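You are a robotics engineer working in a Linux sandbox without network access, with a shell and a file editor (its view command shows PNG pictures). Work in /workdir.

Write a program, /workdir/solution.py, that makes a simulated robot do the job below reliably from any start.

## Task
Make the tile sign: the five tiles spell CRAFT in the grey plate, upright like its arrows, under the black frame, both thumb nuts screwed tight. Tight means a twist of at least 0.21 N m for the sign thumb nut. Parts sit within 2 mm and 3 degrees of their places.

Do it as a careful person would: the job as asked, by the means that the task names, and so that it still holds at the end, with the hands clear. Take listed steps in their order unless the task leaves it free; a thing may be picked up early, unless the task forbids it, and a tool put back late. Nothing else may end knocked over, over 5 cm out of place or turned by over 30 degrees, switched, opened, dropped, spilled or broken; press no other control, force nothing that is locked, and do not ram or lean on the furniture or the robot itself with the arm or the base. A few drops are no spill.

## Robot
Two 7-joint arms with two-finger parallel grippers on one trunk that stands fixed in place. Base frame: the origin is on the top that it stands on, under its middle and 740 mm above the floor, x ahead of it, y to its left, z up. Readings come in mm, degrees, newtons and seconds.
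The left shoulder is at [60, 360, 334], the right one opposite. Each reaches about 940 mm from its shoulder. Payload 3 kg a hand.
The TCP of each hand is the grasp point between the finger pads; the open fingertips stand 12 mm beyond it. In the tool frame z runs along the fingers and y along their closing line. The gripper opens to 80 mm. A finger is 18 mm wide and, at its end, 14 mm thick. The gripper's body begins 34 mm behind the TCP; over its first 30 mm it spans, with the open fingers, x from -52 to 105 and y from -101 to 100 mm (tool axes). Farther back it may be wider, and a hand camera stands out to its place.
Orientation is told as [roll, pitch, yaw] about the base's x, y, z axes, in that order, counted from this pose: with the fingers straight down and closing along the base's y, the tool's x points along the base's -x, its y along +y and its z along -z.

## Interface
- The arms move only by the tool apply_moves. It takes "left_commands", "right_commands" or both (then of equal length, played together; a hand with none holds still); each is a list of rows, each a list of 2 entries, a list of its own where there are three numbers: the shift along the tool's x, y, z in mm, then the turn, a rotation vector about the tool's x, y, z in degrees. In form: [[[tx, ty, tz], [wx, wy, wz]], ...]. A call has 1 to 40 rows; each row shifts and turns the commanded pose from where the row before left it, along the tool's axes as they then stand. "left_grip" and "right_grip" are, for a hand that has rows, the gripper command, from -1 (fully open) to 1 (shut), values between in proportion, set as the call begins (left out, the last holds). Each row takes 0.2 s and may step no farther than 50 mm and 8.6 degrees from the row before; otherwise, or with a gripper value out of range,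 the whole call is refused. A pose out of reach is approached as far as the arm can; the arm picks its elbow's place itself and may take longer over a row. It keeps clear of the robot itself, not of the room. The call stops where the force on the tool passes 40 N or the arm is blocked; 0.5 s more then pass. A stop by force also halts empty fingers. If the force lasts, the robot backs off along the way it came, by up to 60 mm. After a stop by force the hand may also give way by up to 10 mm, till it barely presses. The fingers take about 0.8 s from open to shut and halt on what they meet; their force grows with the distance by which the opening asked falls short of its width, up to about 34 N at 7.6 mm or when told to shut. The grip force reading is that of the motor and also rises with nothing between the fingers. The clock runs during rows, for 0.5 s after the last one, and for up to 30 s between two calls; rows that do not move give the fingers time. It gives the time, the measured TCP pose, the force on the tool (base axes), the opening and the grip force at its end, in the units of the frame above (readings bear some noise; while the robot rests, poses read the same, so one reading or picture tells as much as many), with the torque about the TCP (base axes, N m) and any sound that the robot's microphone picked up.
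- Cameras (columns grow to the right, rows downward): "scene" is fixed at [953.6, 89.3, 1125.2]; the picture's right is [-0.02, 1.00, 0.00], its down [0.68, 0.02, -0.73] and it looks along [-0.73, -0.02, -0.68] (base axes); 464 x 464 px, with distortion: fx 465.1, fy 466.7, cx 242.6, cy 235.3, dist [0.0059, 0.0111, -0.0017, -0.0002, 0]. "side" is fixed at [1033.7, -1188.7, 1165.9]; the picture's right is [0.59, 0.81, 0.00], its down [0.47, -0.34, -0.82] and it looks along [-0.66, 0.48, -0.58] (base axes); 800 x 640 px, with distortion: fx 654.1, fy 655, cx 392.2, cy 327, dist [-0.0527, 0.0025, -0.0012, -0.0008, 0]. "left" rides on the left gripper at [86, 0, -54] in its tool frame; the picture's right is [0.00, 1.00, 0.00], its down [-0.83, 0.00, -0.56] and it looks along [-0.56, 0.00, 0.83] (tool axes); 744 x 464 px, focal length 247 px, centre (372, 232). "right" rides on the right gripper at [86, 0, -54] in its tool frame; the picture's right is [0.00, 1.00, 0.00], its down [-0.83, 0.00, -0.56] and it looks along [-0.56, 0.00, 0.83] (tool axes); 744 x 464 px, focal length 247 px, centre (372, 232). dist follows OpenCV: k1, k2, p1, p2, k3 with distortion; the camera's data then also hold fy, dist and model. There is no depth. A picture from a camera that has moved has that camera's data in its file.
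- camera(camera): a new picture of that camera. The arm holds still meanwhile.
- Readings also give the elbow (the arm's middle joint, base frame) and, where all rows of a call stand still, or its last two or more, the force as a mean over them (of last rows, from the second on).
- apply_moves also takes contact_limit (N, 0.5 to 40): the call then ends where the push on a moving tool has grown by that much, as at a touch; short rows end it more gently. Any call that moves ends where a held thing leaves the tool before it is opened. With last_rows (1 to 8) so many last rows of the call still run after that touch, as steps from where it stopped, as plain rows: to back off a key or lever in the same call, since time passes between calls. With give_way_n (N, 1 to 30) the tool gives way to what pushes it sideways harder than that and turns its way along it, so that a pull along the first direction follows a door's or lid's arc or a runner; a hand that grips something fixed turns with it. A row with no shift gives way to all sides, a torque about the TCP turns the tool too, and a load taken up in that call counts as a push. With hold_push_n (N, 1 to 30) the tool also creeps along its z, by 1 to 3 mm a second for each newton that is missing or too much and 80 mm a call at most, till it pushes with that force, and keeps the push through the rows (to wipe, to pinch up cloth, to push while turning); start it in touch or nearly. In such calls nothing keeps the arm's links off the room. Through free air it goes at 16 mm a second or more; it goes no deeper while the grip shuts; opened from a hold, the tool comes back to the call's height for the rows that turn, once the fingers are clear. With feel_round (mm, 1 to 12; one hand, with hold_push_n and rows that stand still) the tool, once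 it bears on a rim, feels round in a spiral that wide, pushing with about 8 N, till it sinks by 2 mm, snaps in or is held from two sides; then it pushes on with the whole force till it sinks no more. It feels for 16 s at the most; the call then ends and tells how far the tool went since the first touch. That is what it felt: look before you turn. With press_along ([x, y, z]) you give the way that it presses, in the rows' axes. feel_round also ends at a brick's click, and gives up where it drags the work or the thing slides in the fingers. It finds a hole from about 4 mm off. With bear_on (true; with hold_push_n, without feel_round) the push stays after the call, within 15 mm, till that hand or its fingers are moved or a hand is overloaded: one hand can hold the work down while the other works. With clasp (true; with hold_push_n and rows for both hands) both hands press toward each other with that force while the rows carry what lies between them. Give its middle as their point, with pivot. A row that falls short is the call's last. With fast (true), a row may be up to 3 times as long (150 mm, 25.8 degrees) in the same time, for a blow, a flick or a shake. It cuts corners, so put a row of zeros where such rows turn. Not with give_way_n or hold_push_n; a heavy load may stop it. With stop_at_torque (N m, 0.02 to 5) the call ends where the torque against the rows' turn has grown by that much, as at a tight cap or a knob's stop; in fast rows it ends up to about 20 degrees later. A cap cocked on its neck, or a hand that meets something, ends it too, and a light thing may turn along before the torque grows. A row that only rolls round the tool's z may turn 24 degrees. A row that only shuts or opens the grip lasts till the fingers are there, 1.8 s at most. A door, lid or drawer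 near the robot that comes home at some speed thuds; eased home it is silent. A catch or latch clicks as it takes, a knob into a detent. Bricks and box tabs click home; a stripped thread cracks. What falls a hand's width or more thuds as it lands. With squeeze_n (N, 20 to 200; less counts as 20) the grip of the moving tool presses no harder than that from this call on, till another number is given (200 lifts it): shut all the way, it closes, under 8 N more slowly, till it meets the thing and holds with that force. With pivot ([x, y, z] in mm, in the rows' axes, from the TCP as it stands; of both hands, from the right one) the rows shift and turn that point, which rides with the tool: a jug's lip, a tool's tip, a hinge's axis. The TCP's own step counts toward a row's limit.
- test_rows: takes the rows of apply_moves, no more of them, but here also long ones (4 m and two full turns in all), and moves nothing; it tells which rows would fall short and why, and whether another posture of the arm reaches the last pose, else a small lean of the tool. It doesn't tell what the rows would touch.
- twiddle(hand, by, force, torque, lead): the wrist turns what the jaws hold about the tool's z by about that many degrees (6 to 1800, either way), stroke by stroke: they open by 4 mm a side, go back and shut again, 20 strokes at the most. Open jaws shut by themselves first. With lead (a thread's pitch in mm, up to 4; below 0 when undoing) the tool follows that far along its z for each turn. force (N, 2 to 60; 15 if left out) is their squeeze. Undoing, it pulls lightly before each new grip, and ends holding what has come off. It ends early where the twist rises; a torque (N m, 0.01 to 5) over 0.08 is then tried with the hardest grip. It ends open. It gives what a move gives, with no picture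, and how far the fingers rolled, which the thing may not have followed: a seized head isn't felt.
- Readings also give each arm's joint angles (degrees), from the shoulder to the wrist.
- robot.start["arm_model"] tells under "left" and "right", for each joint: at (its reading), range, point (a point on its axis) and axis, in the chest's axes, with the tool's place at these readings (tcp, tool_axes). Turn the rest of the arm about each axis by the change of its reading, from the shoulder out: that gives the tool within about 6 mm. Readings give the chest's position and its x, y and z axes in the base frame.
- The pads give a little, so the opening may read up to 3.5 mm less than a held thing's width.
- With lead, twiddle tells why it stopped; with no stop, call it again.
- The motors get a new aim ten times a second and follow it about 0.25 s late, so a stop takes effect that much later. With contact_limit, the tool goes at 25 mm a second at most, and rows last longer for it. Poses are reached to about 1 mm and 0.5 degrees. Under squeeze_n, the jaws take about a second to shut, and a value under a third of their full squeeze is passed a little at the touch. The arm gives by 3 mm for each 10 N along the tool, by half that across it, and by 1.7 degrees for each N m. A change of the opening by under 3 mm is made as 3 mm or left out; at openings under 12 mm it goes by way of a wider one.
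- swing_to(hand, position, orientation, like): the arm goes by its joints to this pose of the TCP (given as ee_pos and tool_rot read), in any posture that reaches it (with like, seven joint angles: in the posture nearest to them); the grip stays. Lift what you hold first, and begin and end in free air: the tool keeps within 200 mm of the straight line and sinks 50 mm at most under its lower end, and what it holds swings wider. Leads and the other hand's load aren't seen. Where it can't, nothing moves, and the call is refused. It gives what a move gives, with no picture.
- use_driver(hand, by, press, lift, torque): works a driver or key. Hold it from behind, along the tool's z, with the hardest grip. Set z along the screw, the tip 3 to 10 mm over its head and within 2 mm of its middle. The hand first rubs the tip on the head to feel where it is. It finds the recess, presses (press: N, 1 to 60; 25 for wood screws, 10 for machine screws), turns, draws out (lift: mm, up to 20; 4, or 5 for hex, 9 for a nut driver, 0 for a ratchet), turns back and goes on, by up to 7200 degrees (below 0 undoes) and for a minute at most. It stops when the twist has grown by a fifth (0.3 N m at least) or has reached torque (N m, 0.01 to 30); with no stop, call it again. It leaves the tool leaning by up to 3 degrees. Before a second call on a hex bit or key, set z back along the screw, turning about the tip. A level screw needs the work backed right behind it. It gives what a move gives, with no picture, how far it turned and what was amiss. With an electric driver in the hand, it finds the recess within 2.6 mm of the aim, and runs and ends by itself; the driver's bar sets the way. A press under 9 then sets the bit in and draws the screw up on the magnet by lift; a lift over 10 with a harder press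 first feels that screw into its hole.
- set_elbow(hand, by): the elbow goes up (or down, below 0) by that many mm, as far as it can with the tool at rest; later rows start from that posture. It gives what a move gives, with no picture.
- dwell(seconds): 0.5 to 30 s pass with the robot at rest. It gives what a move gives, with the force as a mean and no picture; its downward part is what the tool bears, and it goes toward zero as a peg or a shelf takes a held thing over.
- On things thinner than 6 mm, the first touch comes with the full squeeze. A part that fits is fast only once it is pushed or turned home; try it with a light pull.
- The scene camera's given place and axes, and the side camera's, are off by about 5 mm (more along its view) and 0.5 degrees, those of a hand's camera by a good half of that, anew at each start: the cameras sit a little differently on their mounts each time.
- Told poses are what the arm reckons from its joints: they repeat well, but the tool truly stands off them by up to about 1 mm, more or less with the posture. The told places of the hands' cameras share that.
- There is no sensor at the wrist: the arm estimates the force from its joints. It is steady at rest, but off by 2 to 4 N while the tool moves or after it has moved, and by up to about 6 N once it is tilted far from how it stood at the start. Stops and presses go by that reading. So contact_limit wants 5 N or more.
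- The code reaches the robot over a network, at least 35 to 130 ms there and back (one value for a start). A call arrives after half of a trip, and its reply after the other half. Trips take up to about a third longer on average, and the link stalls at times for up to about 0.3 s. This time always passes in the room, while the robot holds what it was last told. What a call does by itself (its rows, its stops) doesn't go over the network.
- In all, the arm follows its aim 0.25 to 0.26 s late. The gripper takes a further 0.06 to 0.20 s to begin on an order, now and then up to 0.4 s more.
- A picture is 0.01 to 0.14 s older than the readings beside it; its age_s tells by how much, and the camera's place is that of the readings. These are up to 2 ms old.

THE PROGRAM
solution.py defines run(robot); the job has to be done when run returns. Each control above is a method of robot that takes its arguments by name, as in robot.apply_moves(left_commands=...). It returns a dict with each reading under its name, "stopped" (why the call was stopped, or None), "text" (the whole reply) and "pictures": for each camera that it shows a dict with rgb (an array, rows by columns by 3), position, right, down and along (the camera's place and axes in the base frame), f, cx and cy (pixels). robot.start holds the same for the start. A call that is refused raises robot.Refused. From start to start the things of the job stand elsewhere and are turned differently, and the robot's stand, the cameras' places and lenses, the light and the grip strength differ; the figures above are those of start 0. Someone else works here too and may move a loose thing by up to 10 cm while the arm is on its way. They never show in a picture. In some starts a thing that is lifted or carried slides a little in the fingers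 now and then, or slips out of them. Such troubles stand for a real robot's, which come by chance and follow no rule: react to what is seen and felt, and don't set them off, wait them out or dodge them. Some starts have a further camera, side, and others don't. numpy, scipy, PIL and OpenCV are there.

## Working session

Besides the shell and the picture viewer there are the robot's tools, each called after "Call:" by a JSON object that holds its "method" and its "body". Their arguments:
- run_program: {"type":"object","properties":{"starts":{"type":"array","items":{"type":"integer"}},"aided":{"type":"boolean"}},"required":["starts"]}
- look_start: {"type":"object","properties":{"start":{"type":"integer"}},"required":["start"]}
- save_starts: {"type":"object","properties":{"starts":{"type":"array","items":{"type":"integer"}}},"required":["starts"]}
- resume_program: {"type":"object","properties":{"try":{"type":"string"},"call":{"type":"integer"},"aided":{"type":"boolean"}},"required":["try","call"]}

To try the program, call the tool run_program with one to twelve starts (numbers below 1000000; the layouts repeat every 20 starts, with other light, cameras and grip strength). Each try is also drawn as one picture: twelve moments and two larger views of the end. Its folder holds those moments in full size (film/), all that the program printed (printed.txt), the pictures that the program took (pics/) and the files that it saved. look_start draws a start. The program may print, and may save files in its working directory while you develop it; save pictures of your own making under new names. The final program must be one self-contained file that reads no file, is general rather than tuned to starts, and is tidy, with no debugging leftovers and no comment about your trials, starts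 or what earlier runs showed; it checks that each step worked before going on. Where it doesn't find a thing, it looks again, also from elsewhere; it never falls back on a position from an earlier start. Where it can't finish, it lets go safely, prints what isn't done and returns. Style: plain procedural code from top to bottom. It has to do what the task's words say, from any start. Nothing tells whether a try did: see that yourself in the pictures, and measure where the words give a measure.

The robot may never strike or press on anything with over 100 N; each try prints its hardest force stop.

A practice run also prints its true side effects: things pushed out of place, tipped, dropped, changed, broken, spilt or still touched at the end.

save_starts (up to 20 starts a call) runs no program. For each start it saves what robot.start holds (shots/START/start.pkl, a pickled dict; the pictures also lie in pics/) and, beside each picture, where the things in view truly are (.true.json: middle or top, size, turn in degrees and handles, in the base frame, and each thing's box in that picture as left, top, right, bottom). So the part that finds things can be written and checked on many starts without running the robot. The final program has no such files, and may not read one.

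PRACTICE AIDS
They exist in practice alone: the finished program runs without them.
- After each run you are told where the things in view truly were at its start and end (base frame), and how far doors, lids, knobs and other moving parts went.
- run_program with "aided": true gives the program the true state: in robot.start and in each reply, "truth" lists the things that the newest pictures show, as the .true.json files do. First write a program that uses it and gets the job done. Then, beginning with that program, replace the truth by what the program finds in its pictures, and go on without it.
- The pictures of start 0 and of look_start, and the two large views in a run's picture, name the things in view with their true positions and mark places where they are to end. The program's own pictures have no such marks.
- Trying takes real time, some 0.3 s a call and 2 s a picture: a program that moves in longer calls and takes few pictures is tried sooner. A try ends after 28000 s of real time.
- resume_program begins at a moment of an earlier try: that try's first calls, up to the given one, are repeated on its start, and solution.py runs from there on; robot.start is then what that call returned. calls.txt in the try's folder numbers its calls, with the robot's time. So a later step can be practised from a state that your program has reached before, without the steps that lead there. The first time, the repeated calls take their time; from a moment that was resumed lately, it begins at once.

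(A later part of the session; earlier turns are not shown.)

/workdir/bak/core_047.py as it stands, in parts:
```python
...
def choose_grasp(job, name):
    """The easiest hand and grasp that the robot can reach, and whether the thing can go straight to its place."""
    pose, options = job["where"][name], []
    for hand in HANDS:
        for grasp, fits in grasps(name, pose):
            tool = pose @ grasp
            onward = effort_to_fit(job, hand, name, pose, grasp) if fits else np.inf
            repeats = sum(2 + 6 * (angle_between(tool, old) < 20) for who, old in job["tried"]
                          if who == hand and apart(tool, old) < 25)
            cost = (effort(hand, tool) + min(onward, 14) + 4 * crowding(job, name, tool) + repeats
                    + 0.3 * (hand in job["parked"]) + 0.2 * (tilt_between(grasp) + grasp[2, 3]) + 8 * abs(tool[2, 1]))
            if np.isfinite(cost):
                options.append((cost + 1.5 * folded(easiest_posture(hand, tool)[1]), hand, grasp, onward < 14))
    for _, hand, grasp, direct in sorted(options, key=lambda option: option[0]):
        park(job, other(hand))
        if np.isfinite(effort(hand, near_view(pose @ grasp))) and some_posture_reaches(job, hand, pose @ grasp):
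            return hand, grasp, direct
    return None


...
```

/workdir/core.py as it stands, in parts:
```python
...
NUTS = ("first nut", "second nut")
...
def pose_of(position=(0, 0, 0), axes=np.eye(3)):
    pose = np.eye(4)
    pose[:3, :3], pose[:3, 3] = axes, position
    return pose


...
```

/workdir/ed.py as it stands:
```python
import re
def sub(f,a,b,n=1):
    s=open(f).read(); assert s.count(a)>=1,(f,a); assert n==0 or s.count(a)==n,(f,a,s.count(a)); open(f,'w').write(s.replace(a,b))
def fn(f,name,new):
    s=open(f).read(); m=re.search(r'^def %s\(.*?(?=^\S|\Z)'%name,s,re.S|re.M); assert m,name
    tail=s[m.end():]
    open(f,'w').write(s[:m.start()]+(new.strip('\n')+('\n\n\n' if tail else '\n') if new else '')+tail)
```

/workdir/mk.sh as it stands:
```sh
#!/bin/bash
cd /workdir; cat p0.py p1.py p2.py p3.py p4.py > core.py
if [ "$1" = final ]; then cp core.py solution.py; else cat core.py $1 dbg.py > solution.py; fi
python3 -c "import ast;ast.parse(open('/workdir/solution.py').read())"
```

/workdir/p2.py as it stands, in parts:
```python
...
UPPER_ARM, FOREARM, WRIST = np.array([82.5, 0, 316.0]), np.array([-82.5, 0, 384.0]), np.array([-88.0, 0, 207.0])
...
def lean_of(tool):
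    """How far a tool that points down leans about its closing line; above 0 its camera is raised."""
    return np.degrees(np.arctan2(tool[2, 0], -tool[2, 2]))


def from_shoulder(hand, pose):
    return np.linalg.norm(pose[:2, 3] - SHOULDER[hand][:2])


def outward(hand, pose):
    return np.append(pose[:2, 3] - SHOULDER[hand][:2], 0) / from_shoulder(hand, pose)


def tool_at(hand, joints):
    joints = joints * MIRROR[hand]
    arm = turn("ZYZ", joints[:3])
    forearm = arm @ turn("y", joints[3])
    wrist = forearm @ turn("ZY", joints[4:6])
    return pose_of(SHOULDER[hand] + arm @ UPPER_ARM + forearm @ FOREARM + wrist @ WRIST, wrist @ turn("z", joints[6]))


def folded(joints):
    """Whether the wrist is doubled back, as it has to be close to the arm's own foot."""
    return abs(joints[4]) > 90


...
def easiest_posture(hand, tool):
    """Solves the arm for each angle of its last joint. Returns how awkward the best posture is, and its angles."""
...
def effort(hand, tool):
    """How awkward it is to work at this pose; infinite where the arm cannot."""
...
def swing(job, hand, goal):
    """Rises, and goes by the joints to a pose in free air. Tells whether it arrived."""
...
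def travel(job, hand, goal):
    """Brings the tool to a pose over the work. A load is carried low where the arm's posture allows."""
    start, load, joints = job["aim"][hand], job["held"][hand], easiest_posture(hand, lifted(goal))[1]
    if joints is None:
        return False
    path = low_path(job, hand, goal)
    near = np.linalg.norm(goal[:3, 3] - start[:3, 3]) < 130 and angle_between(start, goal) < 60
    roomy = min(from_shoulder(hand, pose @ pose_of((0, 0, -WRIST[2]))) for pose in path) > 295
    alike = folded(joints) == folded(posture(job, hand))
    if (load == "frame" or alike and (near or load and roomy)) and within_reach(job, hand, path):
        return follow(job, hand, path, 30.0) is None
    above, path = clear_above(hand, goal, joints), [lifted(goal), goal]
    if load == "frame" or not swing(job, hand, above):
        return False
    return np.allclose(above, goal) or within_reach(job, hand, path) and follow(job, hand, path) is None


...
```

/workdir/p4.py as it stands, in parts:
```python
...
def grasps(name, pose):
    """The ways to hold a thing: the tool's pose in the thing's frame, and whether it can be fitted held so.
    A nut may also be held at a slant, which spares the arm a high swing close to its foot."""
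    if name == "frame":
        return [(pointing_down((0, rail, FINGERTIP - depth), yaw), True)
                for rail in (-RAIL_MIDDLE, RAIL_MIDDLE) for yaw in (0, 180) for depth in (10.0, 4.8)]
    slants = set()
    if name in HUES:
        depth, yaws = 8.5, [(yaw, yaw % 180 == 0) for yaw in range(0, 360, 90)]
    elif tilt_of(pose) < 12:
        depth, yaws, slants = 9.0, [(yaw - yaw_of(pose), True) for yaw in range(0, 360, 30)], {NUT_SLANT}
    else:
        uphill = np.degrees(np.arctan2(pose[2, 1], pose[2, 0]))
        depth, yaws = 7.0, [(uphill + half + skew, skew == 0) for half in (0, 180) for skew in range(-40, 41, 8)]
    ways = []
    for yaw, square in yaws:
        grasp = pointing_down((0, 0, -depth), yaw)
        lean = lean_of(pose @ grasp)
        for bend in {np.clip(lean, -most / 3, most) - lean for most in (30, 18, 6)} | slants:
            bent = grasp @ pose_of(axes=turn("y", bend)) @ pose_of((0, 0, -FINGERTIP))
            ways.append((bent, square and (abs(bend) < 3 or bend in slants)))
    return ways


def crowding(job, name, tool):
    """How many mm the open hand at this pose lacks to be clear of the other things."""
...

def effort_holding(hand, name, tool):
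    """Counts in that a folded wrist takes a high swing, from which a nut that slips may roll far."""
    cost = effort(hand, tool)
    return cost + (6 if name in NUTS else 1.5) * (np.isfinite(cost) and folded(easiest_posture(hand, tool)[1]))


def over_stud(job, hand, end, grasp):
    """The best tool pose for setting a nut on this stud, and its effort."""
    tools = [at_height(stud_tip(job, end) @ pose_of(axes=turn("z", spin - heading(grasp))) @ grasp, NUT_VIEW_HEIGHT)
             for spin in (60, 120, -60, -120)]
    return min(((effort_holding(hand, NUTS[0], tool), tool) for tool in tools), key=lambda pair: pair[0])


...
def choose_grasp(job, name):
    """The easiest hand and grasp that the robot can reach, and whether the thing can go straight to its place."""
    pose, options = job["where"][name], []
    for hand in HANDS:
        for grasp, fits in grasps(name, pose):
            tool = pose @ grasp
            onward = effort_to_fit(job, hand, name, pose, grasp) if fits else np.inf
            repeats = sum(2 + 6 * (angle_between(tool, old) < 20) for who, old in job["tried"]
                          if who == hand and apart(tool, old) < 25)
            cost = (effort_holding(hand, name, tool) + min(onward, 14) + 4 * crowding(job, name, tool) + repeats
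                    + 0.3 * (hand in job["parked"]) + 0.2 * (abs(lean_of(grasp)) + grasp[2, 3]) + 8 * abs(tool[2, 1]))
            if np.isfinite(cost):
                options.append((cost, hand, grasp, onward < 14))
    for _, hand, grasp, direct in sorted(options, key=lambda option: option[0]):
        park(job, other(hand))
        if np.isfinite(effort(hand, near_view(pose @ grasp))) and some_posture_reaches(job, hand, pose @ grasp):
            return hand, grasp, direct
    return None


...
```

```bash
cd /workdir && python3 - <<'E'
from ed import sub, fn
import re
s=open('p2.py').read().replace('outward(','off_foot(')
open('p2.py','w').write(s)
sub('p2.py','''def tool_at(hand, joints):''','''def cramped(hand, tool):
    """Whether the wrist is so close to the arm's foot that it only gets there and away by a high swing."""
    return from_shoulder(hand, tool @ pose_of((0, 0, -WRIST[2]))) < 295


def tool_at(hand, joints):''')
sub('p2.py','''    roomy = min(from_shoulder(hand, pose @ pose_of((0, 0, -WRIST[2]))) for pose in path) > 295
''','''    roomy = not any(cramped(hand, pose) for pose in path)
''')
sub('p4.py','''def effort_holding(hand, name, tool):
    """Counts in that a folded wrist takes a high swing, from which a nut that slips may roll far."""
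    cost = effort(hand, tool)
    return cost + (6 if name in NUTS else 1.5) * (np.isfinite(cost) and folded(easiest_posture(hand, tool)[1]))


''','')
sub('p4.py','''min(((effort_holding(hand, NUTS[0], tool), tool) for''','''min(((effort(hand, tool) + 6 * cramped(hand, tool), tool) for''')
sub('p4.py','''            cost = (effort_holding(hand, name, tool) + min(onward, 14) + 4 * crowding(job, name, tool) + repeats
                    + 0.3 * (hand in job["parked"]) + 0.2 * (abs(lean_of(grasp)) + grasp[2, 3]) + 8 * abs(tool[2, 1]))
            if np.isfinite(cost):
                options.append((cost, hand, grasp, onward < 14))
''','''            cost = (effort(hand, tool) + min(onward, 14) + 4 * crowding(job, name, tool) + repeats
                    + 0.3 * (hand in job["parked"]) + 0.2 * (abs(lean_of(grasp)) + grasp[2, 3]) + 8 * abs(tool[2, 1])
                    + 6 * (name in NUTS and cramped(hand, tool)))
            if np.isfinite(cost):
                options.append((cost + 1.5 * folded(easiest_posture(hand, tool)[1]), hand, grasp, onward < 14))
''')
sub('p4.py','''    A nut may also be held at a slant, which spares the arm a high swing close to its foot."""''','''    A nut, which would roll far if it fell from a swing, may be held at a slant that leaves the wrist more room."""''')
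E
./mk.sh; awk 'length>120 {print FILENAME": "FNR": "length}' core.py; python3 /tmp/cmp.py | grep -n "SWING\|lean 2"
```

```text
2:1 sec r lean  0 fold00 dir1 room278 e0.8 SWING 0.2s || r lean 22 fold00 dir1 room358 e0.7 low   0.4s
19:4 sec l lean  0 fold01 dir1 room251 e3.6 SWING 0.2s || l lean 22 fold00 dir1 room329 e1.5 low   0.4s
24:2 fir l lean  0 fold10 dir1 room252 e1.2 SWING 0.4s || l lean 22 fold00 dir1 room333 e1.0 low   0.7s
28:0 fir l lean  0 fold10 dir1 room254 e1.1 SWING 0.4s || l lean 22 fold00 dir1 room336 e0.7 low   0.7s
```

Call:
{"method": "run_program", "body": {"starts": [420,421,422,424], "aided": false}}

```text
start 420: the program ran to its end; ended at 596 s after 382 calls; force stops 0; side effects: none; picture: runs/048_start420/film.png
truly, at the start (base frame, mm): sign plate middle [345.0, 45.0, 19.0], turned 90.0 degrees; purple letter tile middle [207.0, -268.0, 20.0], turned 105.0 degrees; green letter tile middle [229.0, -355.0, 20.0], turned -165.0 degrees; yellow letter tile middle [294.0, -245.0, 20.0], turned 105.0 degrees; red letter tile middle [229.0, 299.0, 20.0], turned -6.0 degrees; blue letter tile middle [238.0, 388.0, 20.0], turned 84.0 degrees; sign frame middle [196.0, 17.0, 23.0], turned 97.0 degrees; sign thumb nut middle [351.0, -348.0, 16.0], turned 149.0 degrees; sign thumb nut middle [312.0, 401.0, 16.0], turned 23.0 degrees; right tile board middle [278.0, 339.0, 8.0], turned 84.0 degrees
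truly, at the end (base frame, mm): sign plate middle [346.0, 43.0, 19.0], turned 90.0 degrees; purple letter tile middle [346.0, 159.0, 16.0], turned 90.0 degrees; green letter tile middle [346.0, 43.0, 16.0], turned 90.0 degrees; yellow letter tile middle [345.0, -15.0, 16.0], turned 90.0 degrees; red letter tile middle [346.0, -73.0, 16.0], turned 89.0 degrees; blue letter tile middle [346.0, 101.0, 16.0], turned 90.0 degrees; sign frame middle [346.0, 44.0, 24.0], turned 90.0 degrees; sign thumb nut middle [345.0, -117.0, 34.0], turned 119.0 degrees; sign thumb nut middle [347.0, 203.0, 34.0], turned -141.0 degrees; first print browser page middle [237.0, 742.0, 553.0], turned to -44.0 degrees (shut -55.0, open 55.0)
truly, parts that move: first print browser page turns from -55 (shut) to 55 (open) degrees: -44 at the start, -44 to -44 on the way, -44 at the end
                                                                                                                                                                                                                                                                                                                                                                                                                                                                                                                                                                                                                                                                                                                                                                                                                                                                                                                                                                                                                                                                                                                                                                                                                                                                                                                                                                                                                                                                                                                                                                                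                                                                                                                                                                                                                                                                                                                                                                                                                                                                                                                                                                                                                                                                                                                                                                                                                                                                                              
END ['C', 'R', 'A', 'F', 'T', 'frame', 'first nut', 'second nut'] {'first nut': 1, 'second nut': -1} 382 calls 676 s

start 421: the program ran to its end; ended at 538 s after 359 calls; force stops 0; side effects: none; picture: runs/048_start421/film.png
truly, at the start (base frame, mm): sign plate middle [388.0, -65.0, 19.0], turned 91.0 degrees; purple letter tile middle [259.0, -363.0, 20.0], turned 89.0 degrees; green letter tile middle [257.0, -453.0, 20.0], turned 179.0 degrees; yellow letter tile middle [349.0, -365.0, 20.0], turned 89.0 degrees; red letter tile middle [320.0, 186.0, 20.0], turned 14.0 degrees; blue letter tile middle [298.0, 273.0, 20.0], turned 104.0 degrees; sign frame middle [234.0, -89.0, 23.0], turned 93.0 degrees; sign thumb nut middle [360.0, -477.0, 16.0], turned -134.0 degrees; sign thumb nut middle [405.0, 316.0, 16.0], turned -116.0 degrees; left tile board middle [303.0, -409.0,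 8.0], turned 89.0 degrees; right tile board middle [353.0, 241.0, 8.0], turned 104.0 degrees; frame rest board middle [234.0, -89.0, 10.0], turned 93.0 degrees
truly, at the end (base frame, mm): sign plate middle [389.0, -66.0, 19.0], turned 91.0 degrees; purple letter tile middle [387.0, 49.0, 16.0], turned 91.0 degrees; green letter tile middle [389.0, -67.0, 16.0], turned 91.0 degrees; yellow letter tile middle [390.0, -125.0, 16.0], turned 91.0 degrees; red letter tile middle [391.0, -182.0, 16.0], turned 91.0 degrees; blue letter tile middle [388.0, -8.0, 16.0], turned 91.0 degrees; sign frame middle [389.0, -66.0, 24.0], turned 91.0 degrees; sign thumb nut middle [392.0, -226.0, 34.0], turned -167.0 degrees; sign thumb nut middle [386.0, 94.0, 34.0], turned -149.0 degrees; first print browser page middle [287.0, 642.0, 553.0], turned to -44.0 degrees (shut -55.0, open 55.0); second print browser page middle [304.0, 707.0, 553.0], turned to -36.0 degrees (shut -55.0, open 55.0)
truly, parts that move: first print browser page turns from -55 (shut) to 55 (open) degrees: -44 at the start, -44 to -44 on the way, -44 at the end; second print browser page turns from -55 (shut) to 55 (open) degrees: -36 at the start, -36 to -36 on the way, -36 at the end
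                                                                                                                                                                                                                                                                                                                                                                                                                                                                                                                                                                                                                                                                                                                                                                                                                                                                                                                                                                                                                                                                                                                                                                                                                                                                                                                                                                                                                                                                                                                                                                                                                                                                                                                                                                                                                                                                                                                                                                                                                                                                                                                                                                                                                                                                                                                                                                                                                                                                              
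END ['C', 'R', 'A', 'F', 'T', 'frame', 'first nut', 'second nut'] {'first nut': 1, 'second nut': -1} 359 calls 604 s

start 422: the program ran to its end; ended at 472 s after 303 calls; force stops 0; side effects: none; picture: runs/048_start422/film.png
truly, at the start (base frame, mm): sign plate middle [262.0, 41.0, 19.0], turned -93.0 degrees; purple letter tile middle [397.0, 302.0, 20.0], turned -93.0 degrees; green letter tile middle [401.0, 392.0, 20.0], turned -3.0 degrees; yellow letter tile middle [307.0, 306.0, 20.0], turned -93.0 degrees; red letter tile middle [359.0, -266.0, 20.0], turned 177.0 degrees; blue letter tile middle [355.0, -355.0, 20.0], turned -93.0 degrees; sign frame middle [410.0, 59.0, 23.0], turned -82.0 degrees; sign thumb nut middle [304.0, 434.0, 16.0], turned 41.0 degrees; sign thumb nut middle [260.0, -273.0, 16.0], turned 164.0 degrees; right tile board middle [312.0, -308.0, 8.0], turned -93.0 degrees; left tile board middle [354.0, 349.0, 8.0], turned -93.0 degrees; frame rest board middle [410.0, 59.0, 10.0], turned -82.0 degrees
truly, at the end (base frame, mm): sign plate middle [262.0, 42.0, 19.0], turned -94.0 degrees; purple letter tile middle [255.0, -73.0, 16.0], turned -94.0 degrees; green letter tile middle [263.0, 42.0, 16.0], turned -94.0 degrees; yellow letter tile middle [265.0, 100.0, 16.0], turned -94.0 degrees; red letter tile middle [269.0, 158.0, 16.0], turned -94.0 degrees; blue letter tile middle [259.0, -16.0, 16.0], turned -94.0 degrees; sign frame middle [262.0, 42.0, 24.0], turned -94.0 degrees; sign thumb nut middle [272.0, 202.0, 34.0], turned -120.0 degrees; sign thumb nut middle [252.0, -117.0, 34.0], turned 131.0 degrees; first print browser page middle [363.0, -692.0, 553.0], turned to -44.0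 degrees (shut -55.0, open 55.0); second print browser page middle [346.0, -757.0, 553.0], turned to -36.0 degrees (shut -55.0, open 55.0)
truly, parts that move: first print browser page turns from -55 (shut) to 55 (open) degrees: -44 at the start, -44 to -44 on the way, -44 at the end; second print browser page turns from -55 (shut) to 55 (open) degrees: -36 at the start, -36 to -36 on the way, -36 at the end
                                                                                                                                                                                                                                                                                                                                                                                                                                                                                                                                                                                                                                                                                                                                                                                                                                                                                                                                                                                                                                                                                                                                                                                                                                                                                                                                                                                                                                                                                                                                                                                                                                                                                                                                                                                                                                                                                                                                                                                                                                                                 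                                                                                                                                                                                                                                                                                                                                                                                                             
END ['C', 'R', 'A', 'F', 'T', 'frame', 'first nut', 'second nut'] {'first nut': -1, 'second nut': 1} 303 calls 529 s

start 424: the program ran to its end; ended at 574 s after 377 calls; force stops 0; side effects: none; picture: runs/048_start424/film.png
truly, at the start (base frame, mm): sign plate middle [252.0, 25.0, 19.0], turned -85.0 degrees; purple letter tile middle [381.0, 275.0, 20.0], turned -88.0 degrees; green letter tile middle [377.0, 365.0, 20.0], turned 2.0 degrees; yellow letter tile middle [291.0, 271.0, 20.0], turned -88.0 degrees; red letter tile middle [341.0, -274.0, 20.0], turned 179.0 degrees; blue letter tile middle [340.0, -364.0, 20.0], turned -91.0 degrees; sign frame middle [388.0, 18.0, 23.0], turned -86.0 degrees; sign thumb nut middle [390.0, 464.0, 8.0], turned 172.0 degrees; sign thumb nut middle [276.0, -261.0, 16.0], turned 122.0 degrees; left tile board middle [334.0, 318.0, 8.0], turned -88.0 degrees; frame rest board middle [388.0, 18.0, 10.0], turned -86.0 degrees; right tile board middle [295.0, -319.0, 8.0], turned -91.0 degrees
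truly, at the end (base frame, mm): sign plate middle [251.0, 25.0, 19.0], turned -85.0 degrees; purple letter tile middle [261.0, -90.0, 16.0], turned -85.0 degrees; green letter tile middle [251.0, 25.0, 16.0], turned -85.0 degrees; yellow letter tile middle [246.0, 83.0, 16.0], turned -85.0 degrees; red letter tile middle [242.0, 141.0, 16.0], turned -85.0 degrees; blue letter tile middle [256.0, -32.0, 16.0], turned -85.0 degrees; sign frame middle [252.0, 26.0, 24.0], turned -85.0 degrees; sign thumb nut middle [264.0, -134.0, 34.0], turned -73.0 degrees; sign thumb nut middle [238.0, 185.0, 34.0], turned -19.0 degrees; first print browser page middle [363.0, -692.0, 553.0], turned to -44.0 degrees (shut -55.0, open 55.0); second print browser page middle [346.0, -757.0, 553.0], turned to -36.0 degrees (shut -55.0, open 55.0)
truly, parts that move: first print browser page turns from -55 (shut) to 55 (open) degrees: -44 at the start, -44 to -44 on the way, -44 at the end; second print browser page turns from -55 (shut) to 55 (open) degrees: -36 at the start, -36 to -36 on the way, -36 at the end
                                                                                                                                                                                                                                                                                                                                                                                                                                                                                                                                                                                                                                                                                                                                                                                                                                                                                                                                                                                                                                                                                                                                                                                                                                                                                                                                 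                                                                                                                                                                                                                                                                                                                                                                                                                                                                                                                                                                                                                                                                                                                                                                                                                                                                                                                                                                                                                                                                                                                                             
END ['C', 'R', 'A', 'F', 'T', 'frame', 'first nut', 'second nut'] {'first nut': 1, 'second nut': -1} 377 calls 650 s
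```

```bash
cd /workdir && cat > /tmp/nut.py <<'E'
import glob,re,sys
for d in sorted(glob.glob(f'/workdir/runs/{sys.argv[1]}_*')):
    L=open(d+'/printed.txt').read().split('\n')
    for i,l in enumerate(L):
        if '>set_nut' in l:
            k=i+1; o=[]
            while not L[k].strip().startswith('set_nut'):
                s=L[k].strip()
                if s.startswith('see_in_hand'): o.append(s.split('=')[1].strip())
                elif s.startswith('sink'): o.append('sink'+s.split('=')[1].rstrip())
                elif re.match(r'#\d+ \d+s \w swing',s): o.append('SW')
                elif 'left the tool' in s: o.append('DROP')
                k+=1
            j=k
            while j<len(L)-1 and not L[j].strip().startswith(('check_nut','>set_down')): j+=1
            print(d[-3:],' '.join(o),L[k].strip()[7:],L[j].strip()[:40])
E
python3 /tmp/nut.py 048; echo; python3 /tmp/nut.py 044 | head -12; grep -n -A32 ">pick_up  first nut" runs/048_start420/printed.txt | cut -c1-170 | head -48
```

```text
420 True T[5.7 0.7 0.4|0.0 t22.0] sink 3.92   = True check_nut  left first nut = True
420 True T[-0.7 -0.5 3.0|-120.0 t0.0] sink 2.88   = True check_nut  left second nut = True
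421 True T[0.5 0.4 1.7|-120.0 t0.0] sink 2.72   = True check_nut  left first nut = True
421 True T[0.4 1.2 2.8|30.0 t0.0] sink 7.53 sink 3.43   = True check_nut  right second nut = True
422 True T[4.8 0.1 2.5|-0.0 t22.0] sink 3.39   = True check_nut  left first nut = True
422 True T[0.8 -0.5 1.6|-120.0 t0.0] sink 3.28   = True check_nut  left second nut = True
424 True T[-0.0 0.7 2.7|-30.0 t0.1] sink 3.14   = True check_nut  left first nut = True
424 True T[-3.3 5.6 2.3|120.0 t22.0] sink 3.96   = True check_nut  left second nut = True

312 True T[-0.3 -0.4 3.2|-30.0 t0.0] sink 2.24   = True check_nut  left first nut = True
312 True T[-1.2 -0.1 2.9|-120.0 t0.0] sink 2.52   = True check_nut  left second nut = True
313 True T[0.6 0.1 2.3|-30.0 t0.0] sink 2.72   = True check_nut  left first nut = True
313 True T[-0.7 0.2 3.7|-120.0 t0.0] sink 2.08   = True check_nut  left second nut = True
314 True T[-0.2 0.2 2.7|120.0 t0.1] sink 2.70   = True check_nut  right first nut = True
314 True T[-1.3 -0.4 3.7|-90.0 t0.0] sink 3.03   = True check_nut  left second nut = True
315 True T[-0.6 0.4 3.2|120.0 t0.0] sink 2.76   = True check_nut  right first nut = True
315 True T[-1.1 -0.6 2.8|-150.0 t0.0] sink 3.13   = True check_nut  left second nut = True
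316 True T[-0.5 0.9 1.8|120.0 t0.0] sink 2.99   = True check_nut  right first nut = True
316 True T[0.6 0.3 2.4|30.0 t0.1] sink 2.54   = True check_nut  right second nut = True
317 True T[-1.2 -0.2 3.0|-120.0 t0.0] sink 7.14 sink 3.04   = True check_nut  left first nut = True
317 True T[0.9 0.2 2.9|60.0 t0.0] sink 2.35   = True check_nut  right second nut = True
459: >pick_up  first nut
460-   #231 320s r swing T[430.0 -390.7 540.2|-0.1 t0.2] w30.0 q [ -3 -32  -1 119   0  93  -4] E [ -37 -356  646] F [3.1, -0.4, 0.9] M0.12 G0  
461-  choose_grasp  first nut = (left T[3.9 -2.2 2.1|-30.0 t22.0] True) 
462-  #233 322s l apply T[430.0 390.1 539.9|-0.0 t0.0] w41.9 q [ -3 -32  -1 119  -1  93  -4] E [-36 357 646] F [1.0, -0.3, -0.1] M0.04 G0  
463-  #234 324s l swing T[336.5 388.0 134.6|-30.1 t31.2] w41.9 q [  0  -7   2 159 -16  57 -16] E [104 358 658] F [0.9, 0.7, 2.2] M0.12 G0  
464-  #236 325s l apply T[335.8 388.0 65.8|-29.9 t31.3] w41.9 q [ -1   7   1 158 -21  45 -11] E [180 360 638] F [-1.3, -1.6, -0.3] M-0.20 G0  
465-  spot  first nut v237 [309.5  402.85  22.29] 25 = P[310.2 400.3 25.7|0.0 t7.1] 
466- pick_up  = None 
467: >pick_up  first nut
468-   #238 328s l apply T[336.1 388.1 134.9|-30.0 t31.1] w41.9 q [  0  -7   2 159 -16  57 -16] E [104 358 658] F [-0.1, -1.3, -0.1] M-0.31 G0  
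469-   #239 330s l swing T[429.4 390.2 540.3|-0.2 t0.2] w41.9 q [ -3 -32  -1 119   0  93  -4] E [-38 357 646] F [0.2, 2.6, -1.3] M0.08 G0  
470-  choose_grasp  first nut = (right T[0.0 0.0 3.0|90.0 t0.0] True) 
471-  #241 331s r apply T[429.7 -390.3 540.0|0.1 t0.1] w42.2 q [ -3 -32  -1 119   0  93  -4] E [ -37 -357  646] F [-0.3, -0.1, -1.3] M0.13 G0  
472-  #242 334s r swing T[341.9 381.9 134.5|89.9 t7.1] w42.2 q [ 67  55   4  64  -2  53 -20] E [176 -76 447] F [1.6, -1.3, 0.7] M-0.07 G0  
473-  #244 335s r apply T[309.0 395.5 65.3|89.8 t7.1] w42.2 q [ 69  63   4  61  -3  49 -17] E [167 -60 406] F [0.2, -2.0, -1.5] M0.13 G0  
474-  spot  first nut v245 [310.19 400.32  25.65] 25 = P[312.0 401.1 22.7|-0.0 t0.0] 
475- pick_up  = None 
476: >pick_up  first nut
477-   #246 338s r apply T[342.7 381.2 135.5|89.8 t7.2] w42.2 q [ 66  55   4  65  -3  53 -20] E [178 -78 448] F [0.0, 0.4, 0.2] M0.02 G0  
478-   #247 341s r swing T[429.8 -390.1 539.4|0.2 t0.2] w42.2 q [ -4 -32  -1 119   0  92  -4] E [ -37 -355  646] F [-0.6, -0.2, 0.1] M-0.04 G0  
479-  choose_grasp  first nut = (left T[4.5 0.0 2.1|0.0 t22.0] True) 
480-  #249 342s l apply T[430.2 389.9 539.7|-0.3 t0.1] w41.9 q [ -3 -32  -1 119   0  93  -4] E [-37 357 646] F [0.4, 3.0, -1.8] M0.01 G0  
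481-  #250 344s l swing T[332.5 401.4 134.7|0.3 t22.0] w41.9 q [ -5 -11  -3 164  -4  50  -3] E [ 78 365 660] F [0.6, -0.4, -1.5] M-0.12 G0  
482-  #252 346s l apply T[333.1 401.2 65.7|0.2 t22.1] w41.9 q [ -5   3  -3 163  -5  36  -3] E [161 372 645] F [-1.1, 0.3, 1.2] M0.18 G0  
483-  spot  first nut v253 [312.02 401.06  22.73] 25 = P[311.0 400.1 22.2|0.0 t0.0] 
484-  #255 348s l apply T[332.4 400.5 65.8|0.2 t22.0] w41.9 q [ -5   3  -3 163  -5  36  -3] E [160 372 645] F [-1.5, 0.3, 0.8] M0.13 G0  
485-  #257 349s l apply T[320.6 399.8 38.2|0.2 t22.0] w41.9 q [ -5   9  -3 164  -5  29  -2] E [189 375 634] F [2.4, -0.6, 1.4] M0.07 G0  
486-  #258 351s l apply T[315.4 399.7 24.6|0.2 t22.0] w41.9 q [ -5  12  -3 164  -6  26  -2] E [204 376 627] F [-0.5, -0.2, 0.3] M0.07 G0  
487-  #259 352s l apply T[315.4 399.7 24.5|0.2 t22.0] w29.0 q [ -5  12  -3 164  -6  26  -2] E [204 377 627] F [-0.6, -0.3, 0.4] M0.07 G26 [] 
488- pick_up  = (left True) 
489- >set_nut  left
490-   #261 355s l apply T[349.0 201.7 77.6|-30.0 t22.1] w29.0 q [ 13   7  15 154  -4  42   2] E [171 312 637] F [0.0, -1.6, -0.6] M-0.21 G26  
491-    fit fitted (v262) P[343.8 203.9 77.3|-30.0 t1.9] 0.90 15
492-    fit fitted (v262) P[343.7 204.0 77.2|-30.0 t0.2] 0.90 14
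493-   see_in_hand  left v262 = True T[5.7 0.7 0.4|0.0 t22.0]
494-   see_plate  v262 = True P[345.3 43.9 11.0|90.5 t0.0]
495-  sight_load  left T[349.4 202.4 78.0|-29.9 t22.0] = True 
496-   #263 356s l apply T[348.8 202.2 61.7|-28.6 t22.0] w29.0 q [ 14  10  14 153  -5  39   4] E [187 309 630] F [0.8, -0.2, 0.4] M0.14 G26  
497-   #264 357s l apply T[349.1 201.8 57.7|-30.0 t22.1] w29.0 q [ 14  11  14 153  -6  38   4] E [191 307 628] F [1.1, -0.4, 0.0] M0.05 G26  
498-  line_up  left T[349.2 201.7 57.9|-30.0 t22.0] = None 
499-   #265 359s l apply T[348.9 202.0 49.3|-30.0 t22.2] w28.7 q [ 11  13  17 153  -8  37   5] E [202 310 624] F [-0.2, -0.6, 1.0] M0.00 G26  STOP stopped in row 7 (left 
500-  sink  left 45.38 9 = 3.92 
501-  #266 360s l apply T[348.8 202.0 49.2|-30.0 t22.2] w40.6 q [ 11  13  17 153  -8  37   5] E [202 310 624] F [-0.3, -0.6, 0.5] M-0.02 G0  
502-  #267 362s l apply T[359.6 195.2 79.4|-30.0 t22.1] w40.6 q [ 10   9  18 151  -5  43   3] E [178 313 635] F [-0.5, 2.2, 0.2] M0.07 G0  
503- set_nut  = True 
504-   #268 363s l apply T[359.2 195.8 135.6|-30.0 t22.0] w40.6 q [ 10  -2  19 152   0  52  -1] E [123 321 652] F [-1.3, 0.0, -0.9] M-0.44 G0  
505-   #269 365s l swing T[429.9 390.2 540.3|-0.1 t0.1] w40.6 q [ -5 -32   0 119   0  93  -5] E [-36 352 646] F [1.8, -1.3, -1.0] M-0.03 G0  
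506-   #270 367s r swing T[343.4 204.7 134.7|108.3 t0.1] w42.2 q [ 61  29   2 109  -1  42 -44] E [ 165 -161  571] F [1.3, -0.4, 1.2] M0.01 G0  
```

Call:
{"method": "run_program", "body": {"starts": [432,433,434,435,436,437,438,439,425,428,429,430], "aided": false}}

```text
start 432: the program ran to its end; ended at 527 s after 331 calls; force stops 0; side effects: none; picture: runs/049_start432/film.png
truly, at the start (base frame, mm): sign plate middle [400.0, 124.0, 19.0], turned 86.0 degrees; purple letter tile middle [278.0, -145.0, 20.0], turned 82.0 degrees; green letter tile middle [265.0, -234.0, 20.0], turned 172.0 degrees; yellow letter tile middle [367.0, -158.0, 20.0], turned 82.0 degrees; red letter tile middle [285.0, 385.0, 20.0], turned 0.0 degrees; blue letter tile middle [285.0, 475.0, 20.0], turned 90.0 degrees; sign frame middle [244.0, 114.0, 23.0], turned 93.0 degrees; sign thumb nut middle [341.0, -274.0, 16.0], turned -147.0 degrees; sign thumb nut middle [373.0, 442.0, 16.0], turned 136.0 degrees; right tile board middle [330.0, 430.0, 8.0], turned 90.0 degrees; frame rest board middle [244.0, 114.0, 10.0], turned 93.0 degrees
truly, at the end (base frame, mm): sign plate middle [399.0, 125.0, 19.0], turned 86.0 degrees; purple letter tile middle [407.0, 241.0, 16.0], turned 86.0 degrees; green letter tile middle [399.0, 125.0, 16.0], turned 86.0 degrees; yellow letter tile middle [395.0, 67.0, 16.0], turned 86.0 degrees; red letter tile middle [391.0, 9.0, 16.0], turned 86.0 degrees; blue letter tile middle [403.0, 183.0, 16.0], turned 86.0 degrees; sign frame middle [399.0, 126.0, 24.0], turned 86.0 degrees; sign thumb nut middle [388.0, -34.0, 34.0], turned -61.0 degrees; sign thumb nut middle [411.0, 285.0, 34.0], turned 4.0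 degrees
                                                                                                                                                                                                                                                                                                                                                                                                                                                                                                                                                                                                                                                                                                                                                                                                                                                                                                                                                                                                                                                                                                                                                                                                                                                                                                                                                                                                                                                                                                                                                                                                                                                                                                                                                                                                                                                                                                                                                                                                                                                                                                                                                                                                                                                                                                                                                                                                                                                                              
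END ['C', 'R', 'A', 'F', 'T', 'frame', 'first nut', 'second nut'] {'first nut': 1, 'second nut': -1} 331 calls 690 s

start 433: the program ran to its end; ended at 513 s after 343 calls; force stops 0; side effects: none; picture: runs/049_start433/film.png
truly, at the start (base frame, mm): sign plate middle [398.0, 113.0, 19.0], turned 90.0 degrees; purple letter tile middle [274.0, -146.0, 20.0], turned 97.0 degrees; green letter tile middle [285.0, -235.0, 20.0], turned -173.0 degrees; yellow letter tile middle [364.0, -135.0, 20.0], turned 97.0 degrees; red letter tile middle [315.0, 397.0, 20.0], turned 13.0 degrees; blue letter tile middle [294.0, 485.0, 20.0], turned 103.0 degrees; sign frame middle [218.0, 128.0, 23.0], turned 99.0 degrees; sign thumb nut middle [349.0, -259.0, 16.0], turned -150.0 degrees; sign thumb nut middle [364.0, 446.0, 16.0], turned 87.0 degrees; right tile board middle [348.0, 452.0, 8.0], turned 103.0 degrees; left tile board middle [324.0, -185.0, 8.0], turned 97.0 degrees
truly, at the end (base frame, mm): sign plate middle [400.0, 112.0, 19.0], turned 89.0 degrees; purple letter tile middle [401.0, 228.0, 16.0], turned 89.0 degrees; green letter tile middle [400.0, 112.0, 16.0], turned 89.0 degrees; yellow letter tile middle [399.0, 53.0, 16.0], turned 89.0 degrees; red letter tile middle [398.0, -4.0, 16.0], turned 89.0 degrees; blue letter tile middle [400.0, 170.0, 16.0], turned 89.0 degrees; sign frame middle [399.0, 112.0, 24.0], turned 89.0 degrees; sign thumb nut middle [397.0, -48.0, 34.0], turned 179.0 degrees; sign thumb nut middle [402.0, 272.0, 34.0], turned -47.0 degrees
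                                                                                                                                                                                                                                                                                                                                                                                                                                                                                                                                                                                                                                                                                                                                                                                                                                                                                                                                                                                                                                                                                                                                                                                                                                                                                                                                                                                                                                                                                                                                                                                                                                                                                                                                                                                                                                                                                                                                                                                                                                                                                                                                                                                                                                                                                                                                                                                                                                                                              
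END ['C', 'R', 'A', 'F', 'T', 'frame', 'first nut', 'second nut'] {'first nut': 1, 'second nut': -1} 343 calls 702 s

start 434: the program ran to its end; ended at 599 s after 388 calls; force stops 0; side effects: none; picture: runs/049_start434/film.png
truly, at the start (base frame, mm): sign plate middle [254.0, -85.0, 19.0], turned -97.0 degrees; purple letter tile middle [397.0, 236.0, 20.0], turned -66.0 degrees; green letter tile middle [360.0, 318.0, 20.0], turned 24.0 degrees; yellow letter tile middle [315.0, 199.0, 20.0], turned -66.0 degrees; red letter tile middle [353.0, -353.0, 20.0], turned -174.0 degrees; blue letter tile middle [363.0, -443.0, 20.0], turned -84.0 degrees; sign frame middle [433.0, -57.0, 23.0], turned -107.0 degrees; sign thumb nut middle [276.0, 304.0, 16.0], turned -112.0 degrees; sign thumb nut middle [278.0, -387.0, 16.0], turned -98.0 degrees; frame rest board middle [433.0, -57.0, 10.0], turned -107.0 degrees; right tile board middle [313.0, -403.0, 8.0], turned -84.0 degrees; left tile board middle [337.0, 258.0, 8.0], turned -66.0 degrees
truly, at the end (base frame, mm): sign plate middle [253.0, -87.0, 19.0], turned -97.0 degrees; purple letter tile middle [240.0, -202.0, 16.0], turned -97.0 degrees; green letter tile middle [253.0, -87.0, 16.0], turned -97.0 degrees; yellow letter tile middle [260.0, -30.0, 16.0], turned -97.0 degrees; red letter tile middle [266.0, 28.0, 16.0], turned -97.0 degrees; blue letter tile middle [246.0, -145.0, 16.0], turned -97.0 degrees; sign frame middle [253.0, -88.0, 24.0], turned -97.0 degrees; sign thumb nut middle [272.0, 72.0, 34.0], turned 180.0 degrees; sign thumb nut middle [235.0, -246.0, 34.0], turned -145.0 degrees; first print browser page middle [363.0, -792.0, 553.0], turned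 to -44.0 degrees (shut -55.0, open 55.0)
truly, parts that move: first print browser page turns from -55 (shut) to 55 (open) degrees: -44 at the start, -44 to -44 on the way, -44 at the end
                                                                                                                                                                                                                                                                                                                                                                                                                                                                                                                                                                                                                                                                                                                                                                                                                                                                                                                                                                                                                                                                                                                                                                                                                                                                                                                                                                                                                                                                                                                                                                                                                                                                                                                                                                                                                                                                                                                                                                                                                                                                                                                                                                                                                                                                                                 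                                                                                                                                                                             
END ['C', 'R', 'A', 'F', 'T', 'frame', 'first nut', 'second nut'] {'first nut': -1, 'second nut': 1} 388 calls 812 s

start 435: the program ran to its end; ended at 546 s after 333 calls; force stops 0; side effects: none; picture: runs/049_start435/film.png
truly, at the start (base frame, mm): sign plate middle [240.0, -69.0, 19.0], turned 98.0 degrees; purple letter tile middle [397.0, 193.0, 20.0], turned -83.0 degrees; green letter tile middle [386.0, 283.0, 20.0], turned 7.0 degrees; yellow letter tile middle [308.0, 182.0, 20.0], turned -83.0 degrees; red letter tile middle [364.0, -325.0, 20.0], turned -176.0 degrees; blue letter tile middle [370.0, -415.0, 20.0], turned -86.0 degrees; sign frame middle [434.0, -67.0, 23.0], turned -79.0 degrees; sign thumb nut middle [282.0, 313.0, 16.0], turned 106.0 degrees; sign thumb nut middle [258.0, -342.0, 16.0], turned -170.0 degrees; right tile board middle [322.0, -373.0, 8.0], turned -86.0 degrees; frame rest board middle [434.0, -67.0, 10.0], turned -79.0 degrees
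truly, at the end (base frame, mm): sign plate middle [240.0, -69.0, 19.0], turned 98.0 degrees; purple letter tile middle [224.0, 45.0, 16.0], turned 98.0 degrees; green letter tile middle [239.0, -69.0, 16.0], turned 98.0 degrees; yellow letter tile middle [248.0, -127.0, 16.0], turned 98.0 degrees; red letter tile middle [256.0, -184.0, 16.0], turned 98.0 degrees; blue letter tile middle [232.0, -12.0, 16.0], turned 98.0 degrees; sign frame middle [239.0, -69.0, 24.0], turned -82.0 degrees; sign thumb nut middle [218.0, 89.0, 34.0], turned 18.0 degrees; sign thumb nut middle [262.0, -228.0, 34.0], turned -168.0 degrees; first print browser page middle [363.0, -792.0, 553.0], turned to -44.0 degrees (shut -55.0, open 55.0)
truly, parts that move: first print browser page turns from -55 (shut) to 55 (open) degrees: -44 at the start, -44 to -44 on the way, -44 at the end
                                                                                                                                                                                                                                                                                                                                                                                                                                                                                                                                                                                                                                                                                                                                                                                                                                                                                                                                                                                                                                                                                                                                                                                                                                                                                                                                                                                                                                                                                                                                                                            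                                                                                                                                                                                                                                                                                                                                                                                                                                                                                                                                                                                                                                                                                                                                                                                                                                                                                                  
END ['C', 'R', 'A', 'F', 'T', 'frame', 'first nut', 'second nut'] {'first nut': 1, 'second nut': -1} 333 calls 711 s

start 436: the program ran to its end; ended at 564 s after 360 calls; force stops 0; side effects: none; picture: runs/049_start436/film.png
truly, at the start (base frame, mm): sign plate middle [403.0, -8.0, 19.0], turned 96.0 degrees; purple letter tile middle [263.0, -295.0, 20.0], turned 98.0 degrees; green letter tile middle [276.0, -384.0, 20.0], turned -172.0 degrees; yellow letter tile middle [352.0, -282.0, 20.0], turned 98.0 degrees; red letter tile middle [285.0, 281.0, 20.0], turned -12.0 degrees; blue letter tile middle [303.0, 369.0, 20.0], turned 78.0 degrees; sign frame middle [232.0, -12.0, 23.0], turned 90.0 degrees; sign thumb nut middle [407.0, -395.0, 16.0], turned 150.0 degrees; sign thumb nut middle [364.0, 324.0, 16.0], turned 8.0 degrees; right tile board middle [338.0, 316.0,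 8.0], turned 78.0 degrees; left tile board middle [314.0, -333.0, 8.0], turned 98.0 degrees; frame rest board middle [232.0, -12.0, 10.0], turned 90.0 degrees
truly, at the end (base frame, mm): sign plate middle [404.0, -10.0, 19.0], turned 96.0 degrees; purple letter tile middle [393.0, 106.0, 16.0], turned 96.0 degrees; green letter tile middle [404.0, -10.0, 16.0], turned 96.0 degrees; yellow letter tile middle [410.0, -67.0, 16.0], turned 96.0 degrees; red letter tile middle [415.0, -125.0, 16.0], turned 96.0 degrees; blue letter tile middle [398.0, 48.0, 16.0], turned 96.0 degrees; sign frame middle [404.0, -10.0, 24.0], turned 95.0 degrees; sign thumb nut middle [388.0, 149.0, 34.0], turned -109.0 degrees; sign thumb nut middle [419.0, -169.0, 34.0], turned 164.0 degrees; first print browser page middle [287.0, 692.0, 553.0], turned to -44.0 degrees (shut -55.0, open 55.0); second print browser page middle [304.0, 757.0, 553.0], turned to -36.0 degrees (shut -55.0, open 55.0)
truly, parts that move: first print browser page turns from -55 (shut) to 55 (open) degrees: -44 at the start, -44 to -44 on the way, -44 at the end; second print browser page turns from -55 (shut) to 55 (open) degrees: -36 at the start, -36 to -36 on the way, -36 at the end
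                                                                                                                                                                                                                                                                                                                                                                                                                                                                                                                                                                                                                                                                                                                                                                                                                                                                                                                                                                                                                                                                                                                                                                                                                                                                                                                                                                                                                                                                                                                                                                                                                                                                                                                                                                                                                                                                                                                                                                                                                                                                                                                                                                                                                                                                                                                                                                                                                                                                              
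END ['C', 'R', 'A', 'F', 'T', 'frame', 'first nut', 'second nut'] {'first nut': -1, 'second nut': 1} 360 calls 760 s

start 437: the program ran to its end; ended at 555 s after 358 calls; force stops 0; side effects: none; picture: runs/049_start437/film.png
truly, at the start (base frame, mm): sign plate middle [386.0, 93.0, 19.0], turned 94.0 degrees; purple letter tile middle [274.0, -184.0, 20.0], turned 93.0 degrees; green letter tile middle [279.0, -274.0, 20.0], turned -177.0 degrees; yellow letter tile middle [364.0, -180.0, 20.0], turned 93.0 degrees; red letter tile middle [315.0, 352.0, 20.0], turned -8.0 degrees; blue letter tile middle [328.0, 441.0, 20.0], turned 82.0 degrees; sign frame middle [217.0, 77.0, 23.0], turned 75.0 degrees; sign thumb nut middle [404.0, -297.0, 16.0], turned -6.0 degrees; sign thumb nut middle [412.0, 313.0, 16.0], turned 93.0 degrees; right tile board middle [366.0, 391.0, 8.0], turned 82.0 degrees
truly, at the end (base frame, mm): sign plate middle [384.0, 91.0, 19.0], turned 94.0 degrees; purple letter tile middle [376.0, 206.0, 16.0], turned 94.0 degrees; green letter tile middle [384.0, 91.0, 16.0], turned 94.0 degrees; yellow letter tile middle [389.0, 33.0, 16.0], turned 94.0 degrees; red letter tile middle [392.0, -25.0, 16.0], turned 94.0 degrees; blue letter tile middle [380.0, 148.0, 16.0], turned 94.0 degrees; sign frame middle [385.0, 91.0, 24.0], turned 94.0 degrees; sign thumb nut middle [374.0, 250.0, 34.0], turned 69.0 degrees; sign thumb nut middle [395.0, -69.0, 34.0], turned -139.0 degrees; first print browser page middle [287.0, 792.0, 553.0], turned to -44.0 degrees (shut -55.0, open 55.0)
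truly, parts that move: first print browser page turns from -55 (shut) to 55 (open) degrees: -44 at the start, -44 to -44 on the way, -44 at the end
                                                                                                                                                                                                                                                                                                                                                                                                                                                                                                                                                                                                                                                                                                                                                                                                                                                                                                                                                                                                                                                                                                                                                                                                                                                                                                                                                                                                                                                                                                                                                                                                                                                                                                                                                                                                                                                                                                                                                                                                                                                                                                                                                                                                                                                                                                                                           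                                                                                                                                   
END ['C', 'R', 'A', 'F', 'T', 'frame', 'first nut', 'second nut'] {'first nut': -1, 'second nut': 1} 358 calls 775 s

start 438: the program ran to its end; ended at 617 s after 399 calls; force stops 0; side effects: none; picture: runs/049_start438/film.png
truly, at the start (base frame, mm): sign plate middle [264.0, -57.0, 19.0], turned -89.0 degrees; purple letter tile middle [367.0, 206.0, 20.0], turned -80.0 degrees; green letter tile middle [353.0, 294.0, 20.0], turned 10.0 degrees; yellow letter tile middle [279.0, 191.0, 20.0], turned -80.0 degrees; red letter tile middle [368.0, -369.0, 20.0], turned 160.0 degrees; blue letter tile middle [337.0, -454.0, 20.0], turned -110.0 degrees; sign frame middle [415.0, -73.0, 23.0], turned -100.0 degrees; sign thumb nut middle [235.0, 326.0, 13.0], turned 45.0 degrees; sign thumb nut middle [252.0, -332.0, 16.0], turned 128.0 degrees; right tile board middle [311.0, -396.0, 8.0], turned -110.0 degrees; frame rest board middle [415.0, -73.0, 10.0], turned -100.0 degrees; left tile board middle [316.0, 243.0, 8.0], turned -80.0 degrees
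truly, at the end (base frame, mm): sign plate middle [264.0, -55.0, 19.0], turned -89.0 degrees; purple letter tile middle [265.0, -171.0, 16.0], turned -89.0 degrees; green letter tile middle [264.0, -55.0, 16.0], turned -90.0 degrees; yellow letter tile middle [263.0, 3.0, 16.0], turned -90.0 degrees; red letter tile middle [263.0, 61.0, 16.0], turned -89.0 degrees; blue letter tile middle [265.0, -113.0, 16.0], turned -89.0 degrees; sign frame middle [264.0, -56.0, 24.0], turned -89.0 degrees; sign thumb nut middle [265.0, -215.0, 34.0], turned -174.0 degrees; sign thumb nut middle [262.0, 105.0, 34.0], turned 122.0 degrees; first print browser page middle [363.0, -792.0, 553.0], turned to -44.0 degrees (shut -55.0, open 55.0)
truly, parts that move: first print browser page turns from -55 (shut) to 55 (open) degrees: -44 at the start, -44 to -44 on the way, -44 at the end
                                                                                                                                                                                                                                                                                                                                                                                                                                                                                                                                                                                                                                                                                                                                                                                                                                                                                                                                                                                                                                                                                                                                                                                                                                                                                                                                                                                                                                                                                                                                                                      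                                                                                                                                                                                                                                                                                                                                                                                                                                                                                                                                                                                                                                                                                                                                                                                                                                                                                                        
END ['C', 'R', 'A', 'F', 'T', 'frame', 'first nut', 'second nut'] {'first nut': 1, 'second nut': -1} 399 calls 859 s

start 439: the program ran to its end; ended at 564 s after 381 calls; force stops 0; side effects: none; picture: runs/049_start439/film.png
truly, at the start (base frame, mm): sign plate middle [389.0, -78.0, 19.0], turned 93.0 degrees; purple letter tile middle [256.0, -334.0, 20.0], turned 95.0 degrees; green letter tile middle [265.0, -424.0, 20.0], turned -175.0 degrees; yellow letter tile middle [346.0, -326.0, 20.0], turned 95.0 degrees; red letter tile middle [275.0, 168.0, 20.0], turned -1.0 degrees; blue letter tile middle [277.0, 258.0, 20.0], turned 89.0 degrees; sign frame middle [265.0, -75.0, 23.0], turned 90.0 degrees; sign thumb nut middle [270.0, -279.0, 11.0], turned -179.0 degrees; sign thumb nut middle [356.0, 189.0, 16.0], turned -128.0 degrees; right tile board middle [321.0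, 213.0, 8.0], turned 89.0 degrees; left tile board middle [305.0, -375.0, 8.0], turned 95.0 degrees; frame rest board middle [265.0, -75.0, 10.0], turned 90.0 degrees
truly, at the end (base frame, mm): sign plate middle [390.0, -81.0, 19.0], turned 93.0 degrees; purple letter tile middle [383.0, 34.0, 16.0], turned 93.0 degrees; green letter tile middle [390.0, -82.0, 16.0], turned 93.0 degrees; yellow letter tile middle [393.0, -139.0, 16.0], turned 93.0 degrees; red letter tile middle [397.0, -197.0, 16.0], turned 93.0 degrees; blue letter tile middle [387.0, -23.0, 16.0], turned 93.0 degrees; sign frame middle [390.0, -82.0, 24.0], turned 93.0 degrees; sign thumb nut middle [399.0, -241.0, 34.0], turned -178.0 degrees; sign thumb nut middle [381.0, 79.0, 34.0], turned 18.0 degrees; first print browser page middle [287.0, 642.0, 553.0], turned to -44.0 degrees (shut -55.0, open 55.0)
truly, parts that move: first print browser page turns from -55 (shut) to 55 (open) degrees: -44 at the start, -44 to -44 on the way, -44 at the end
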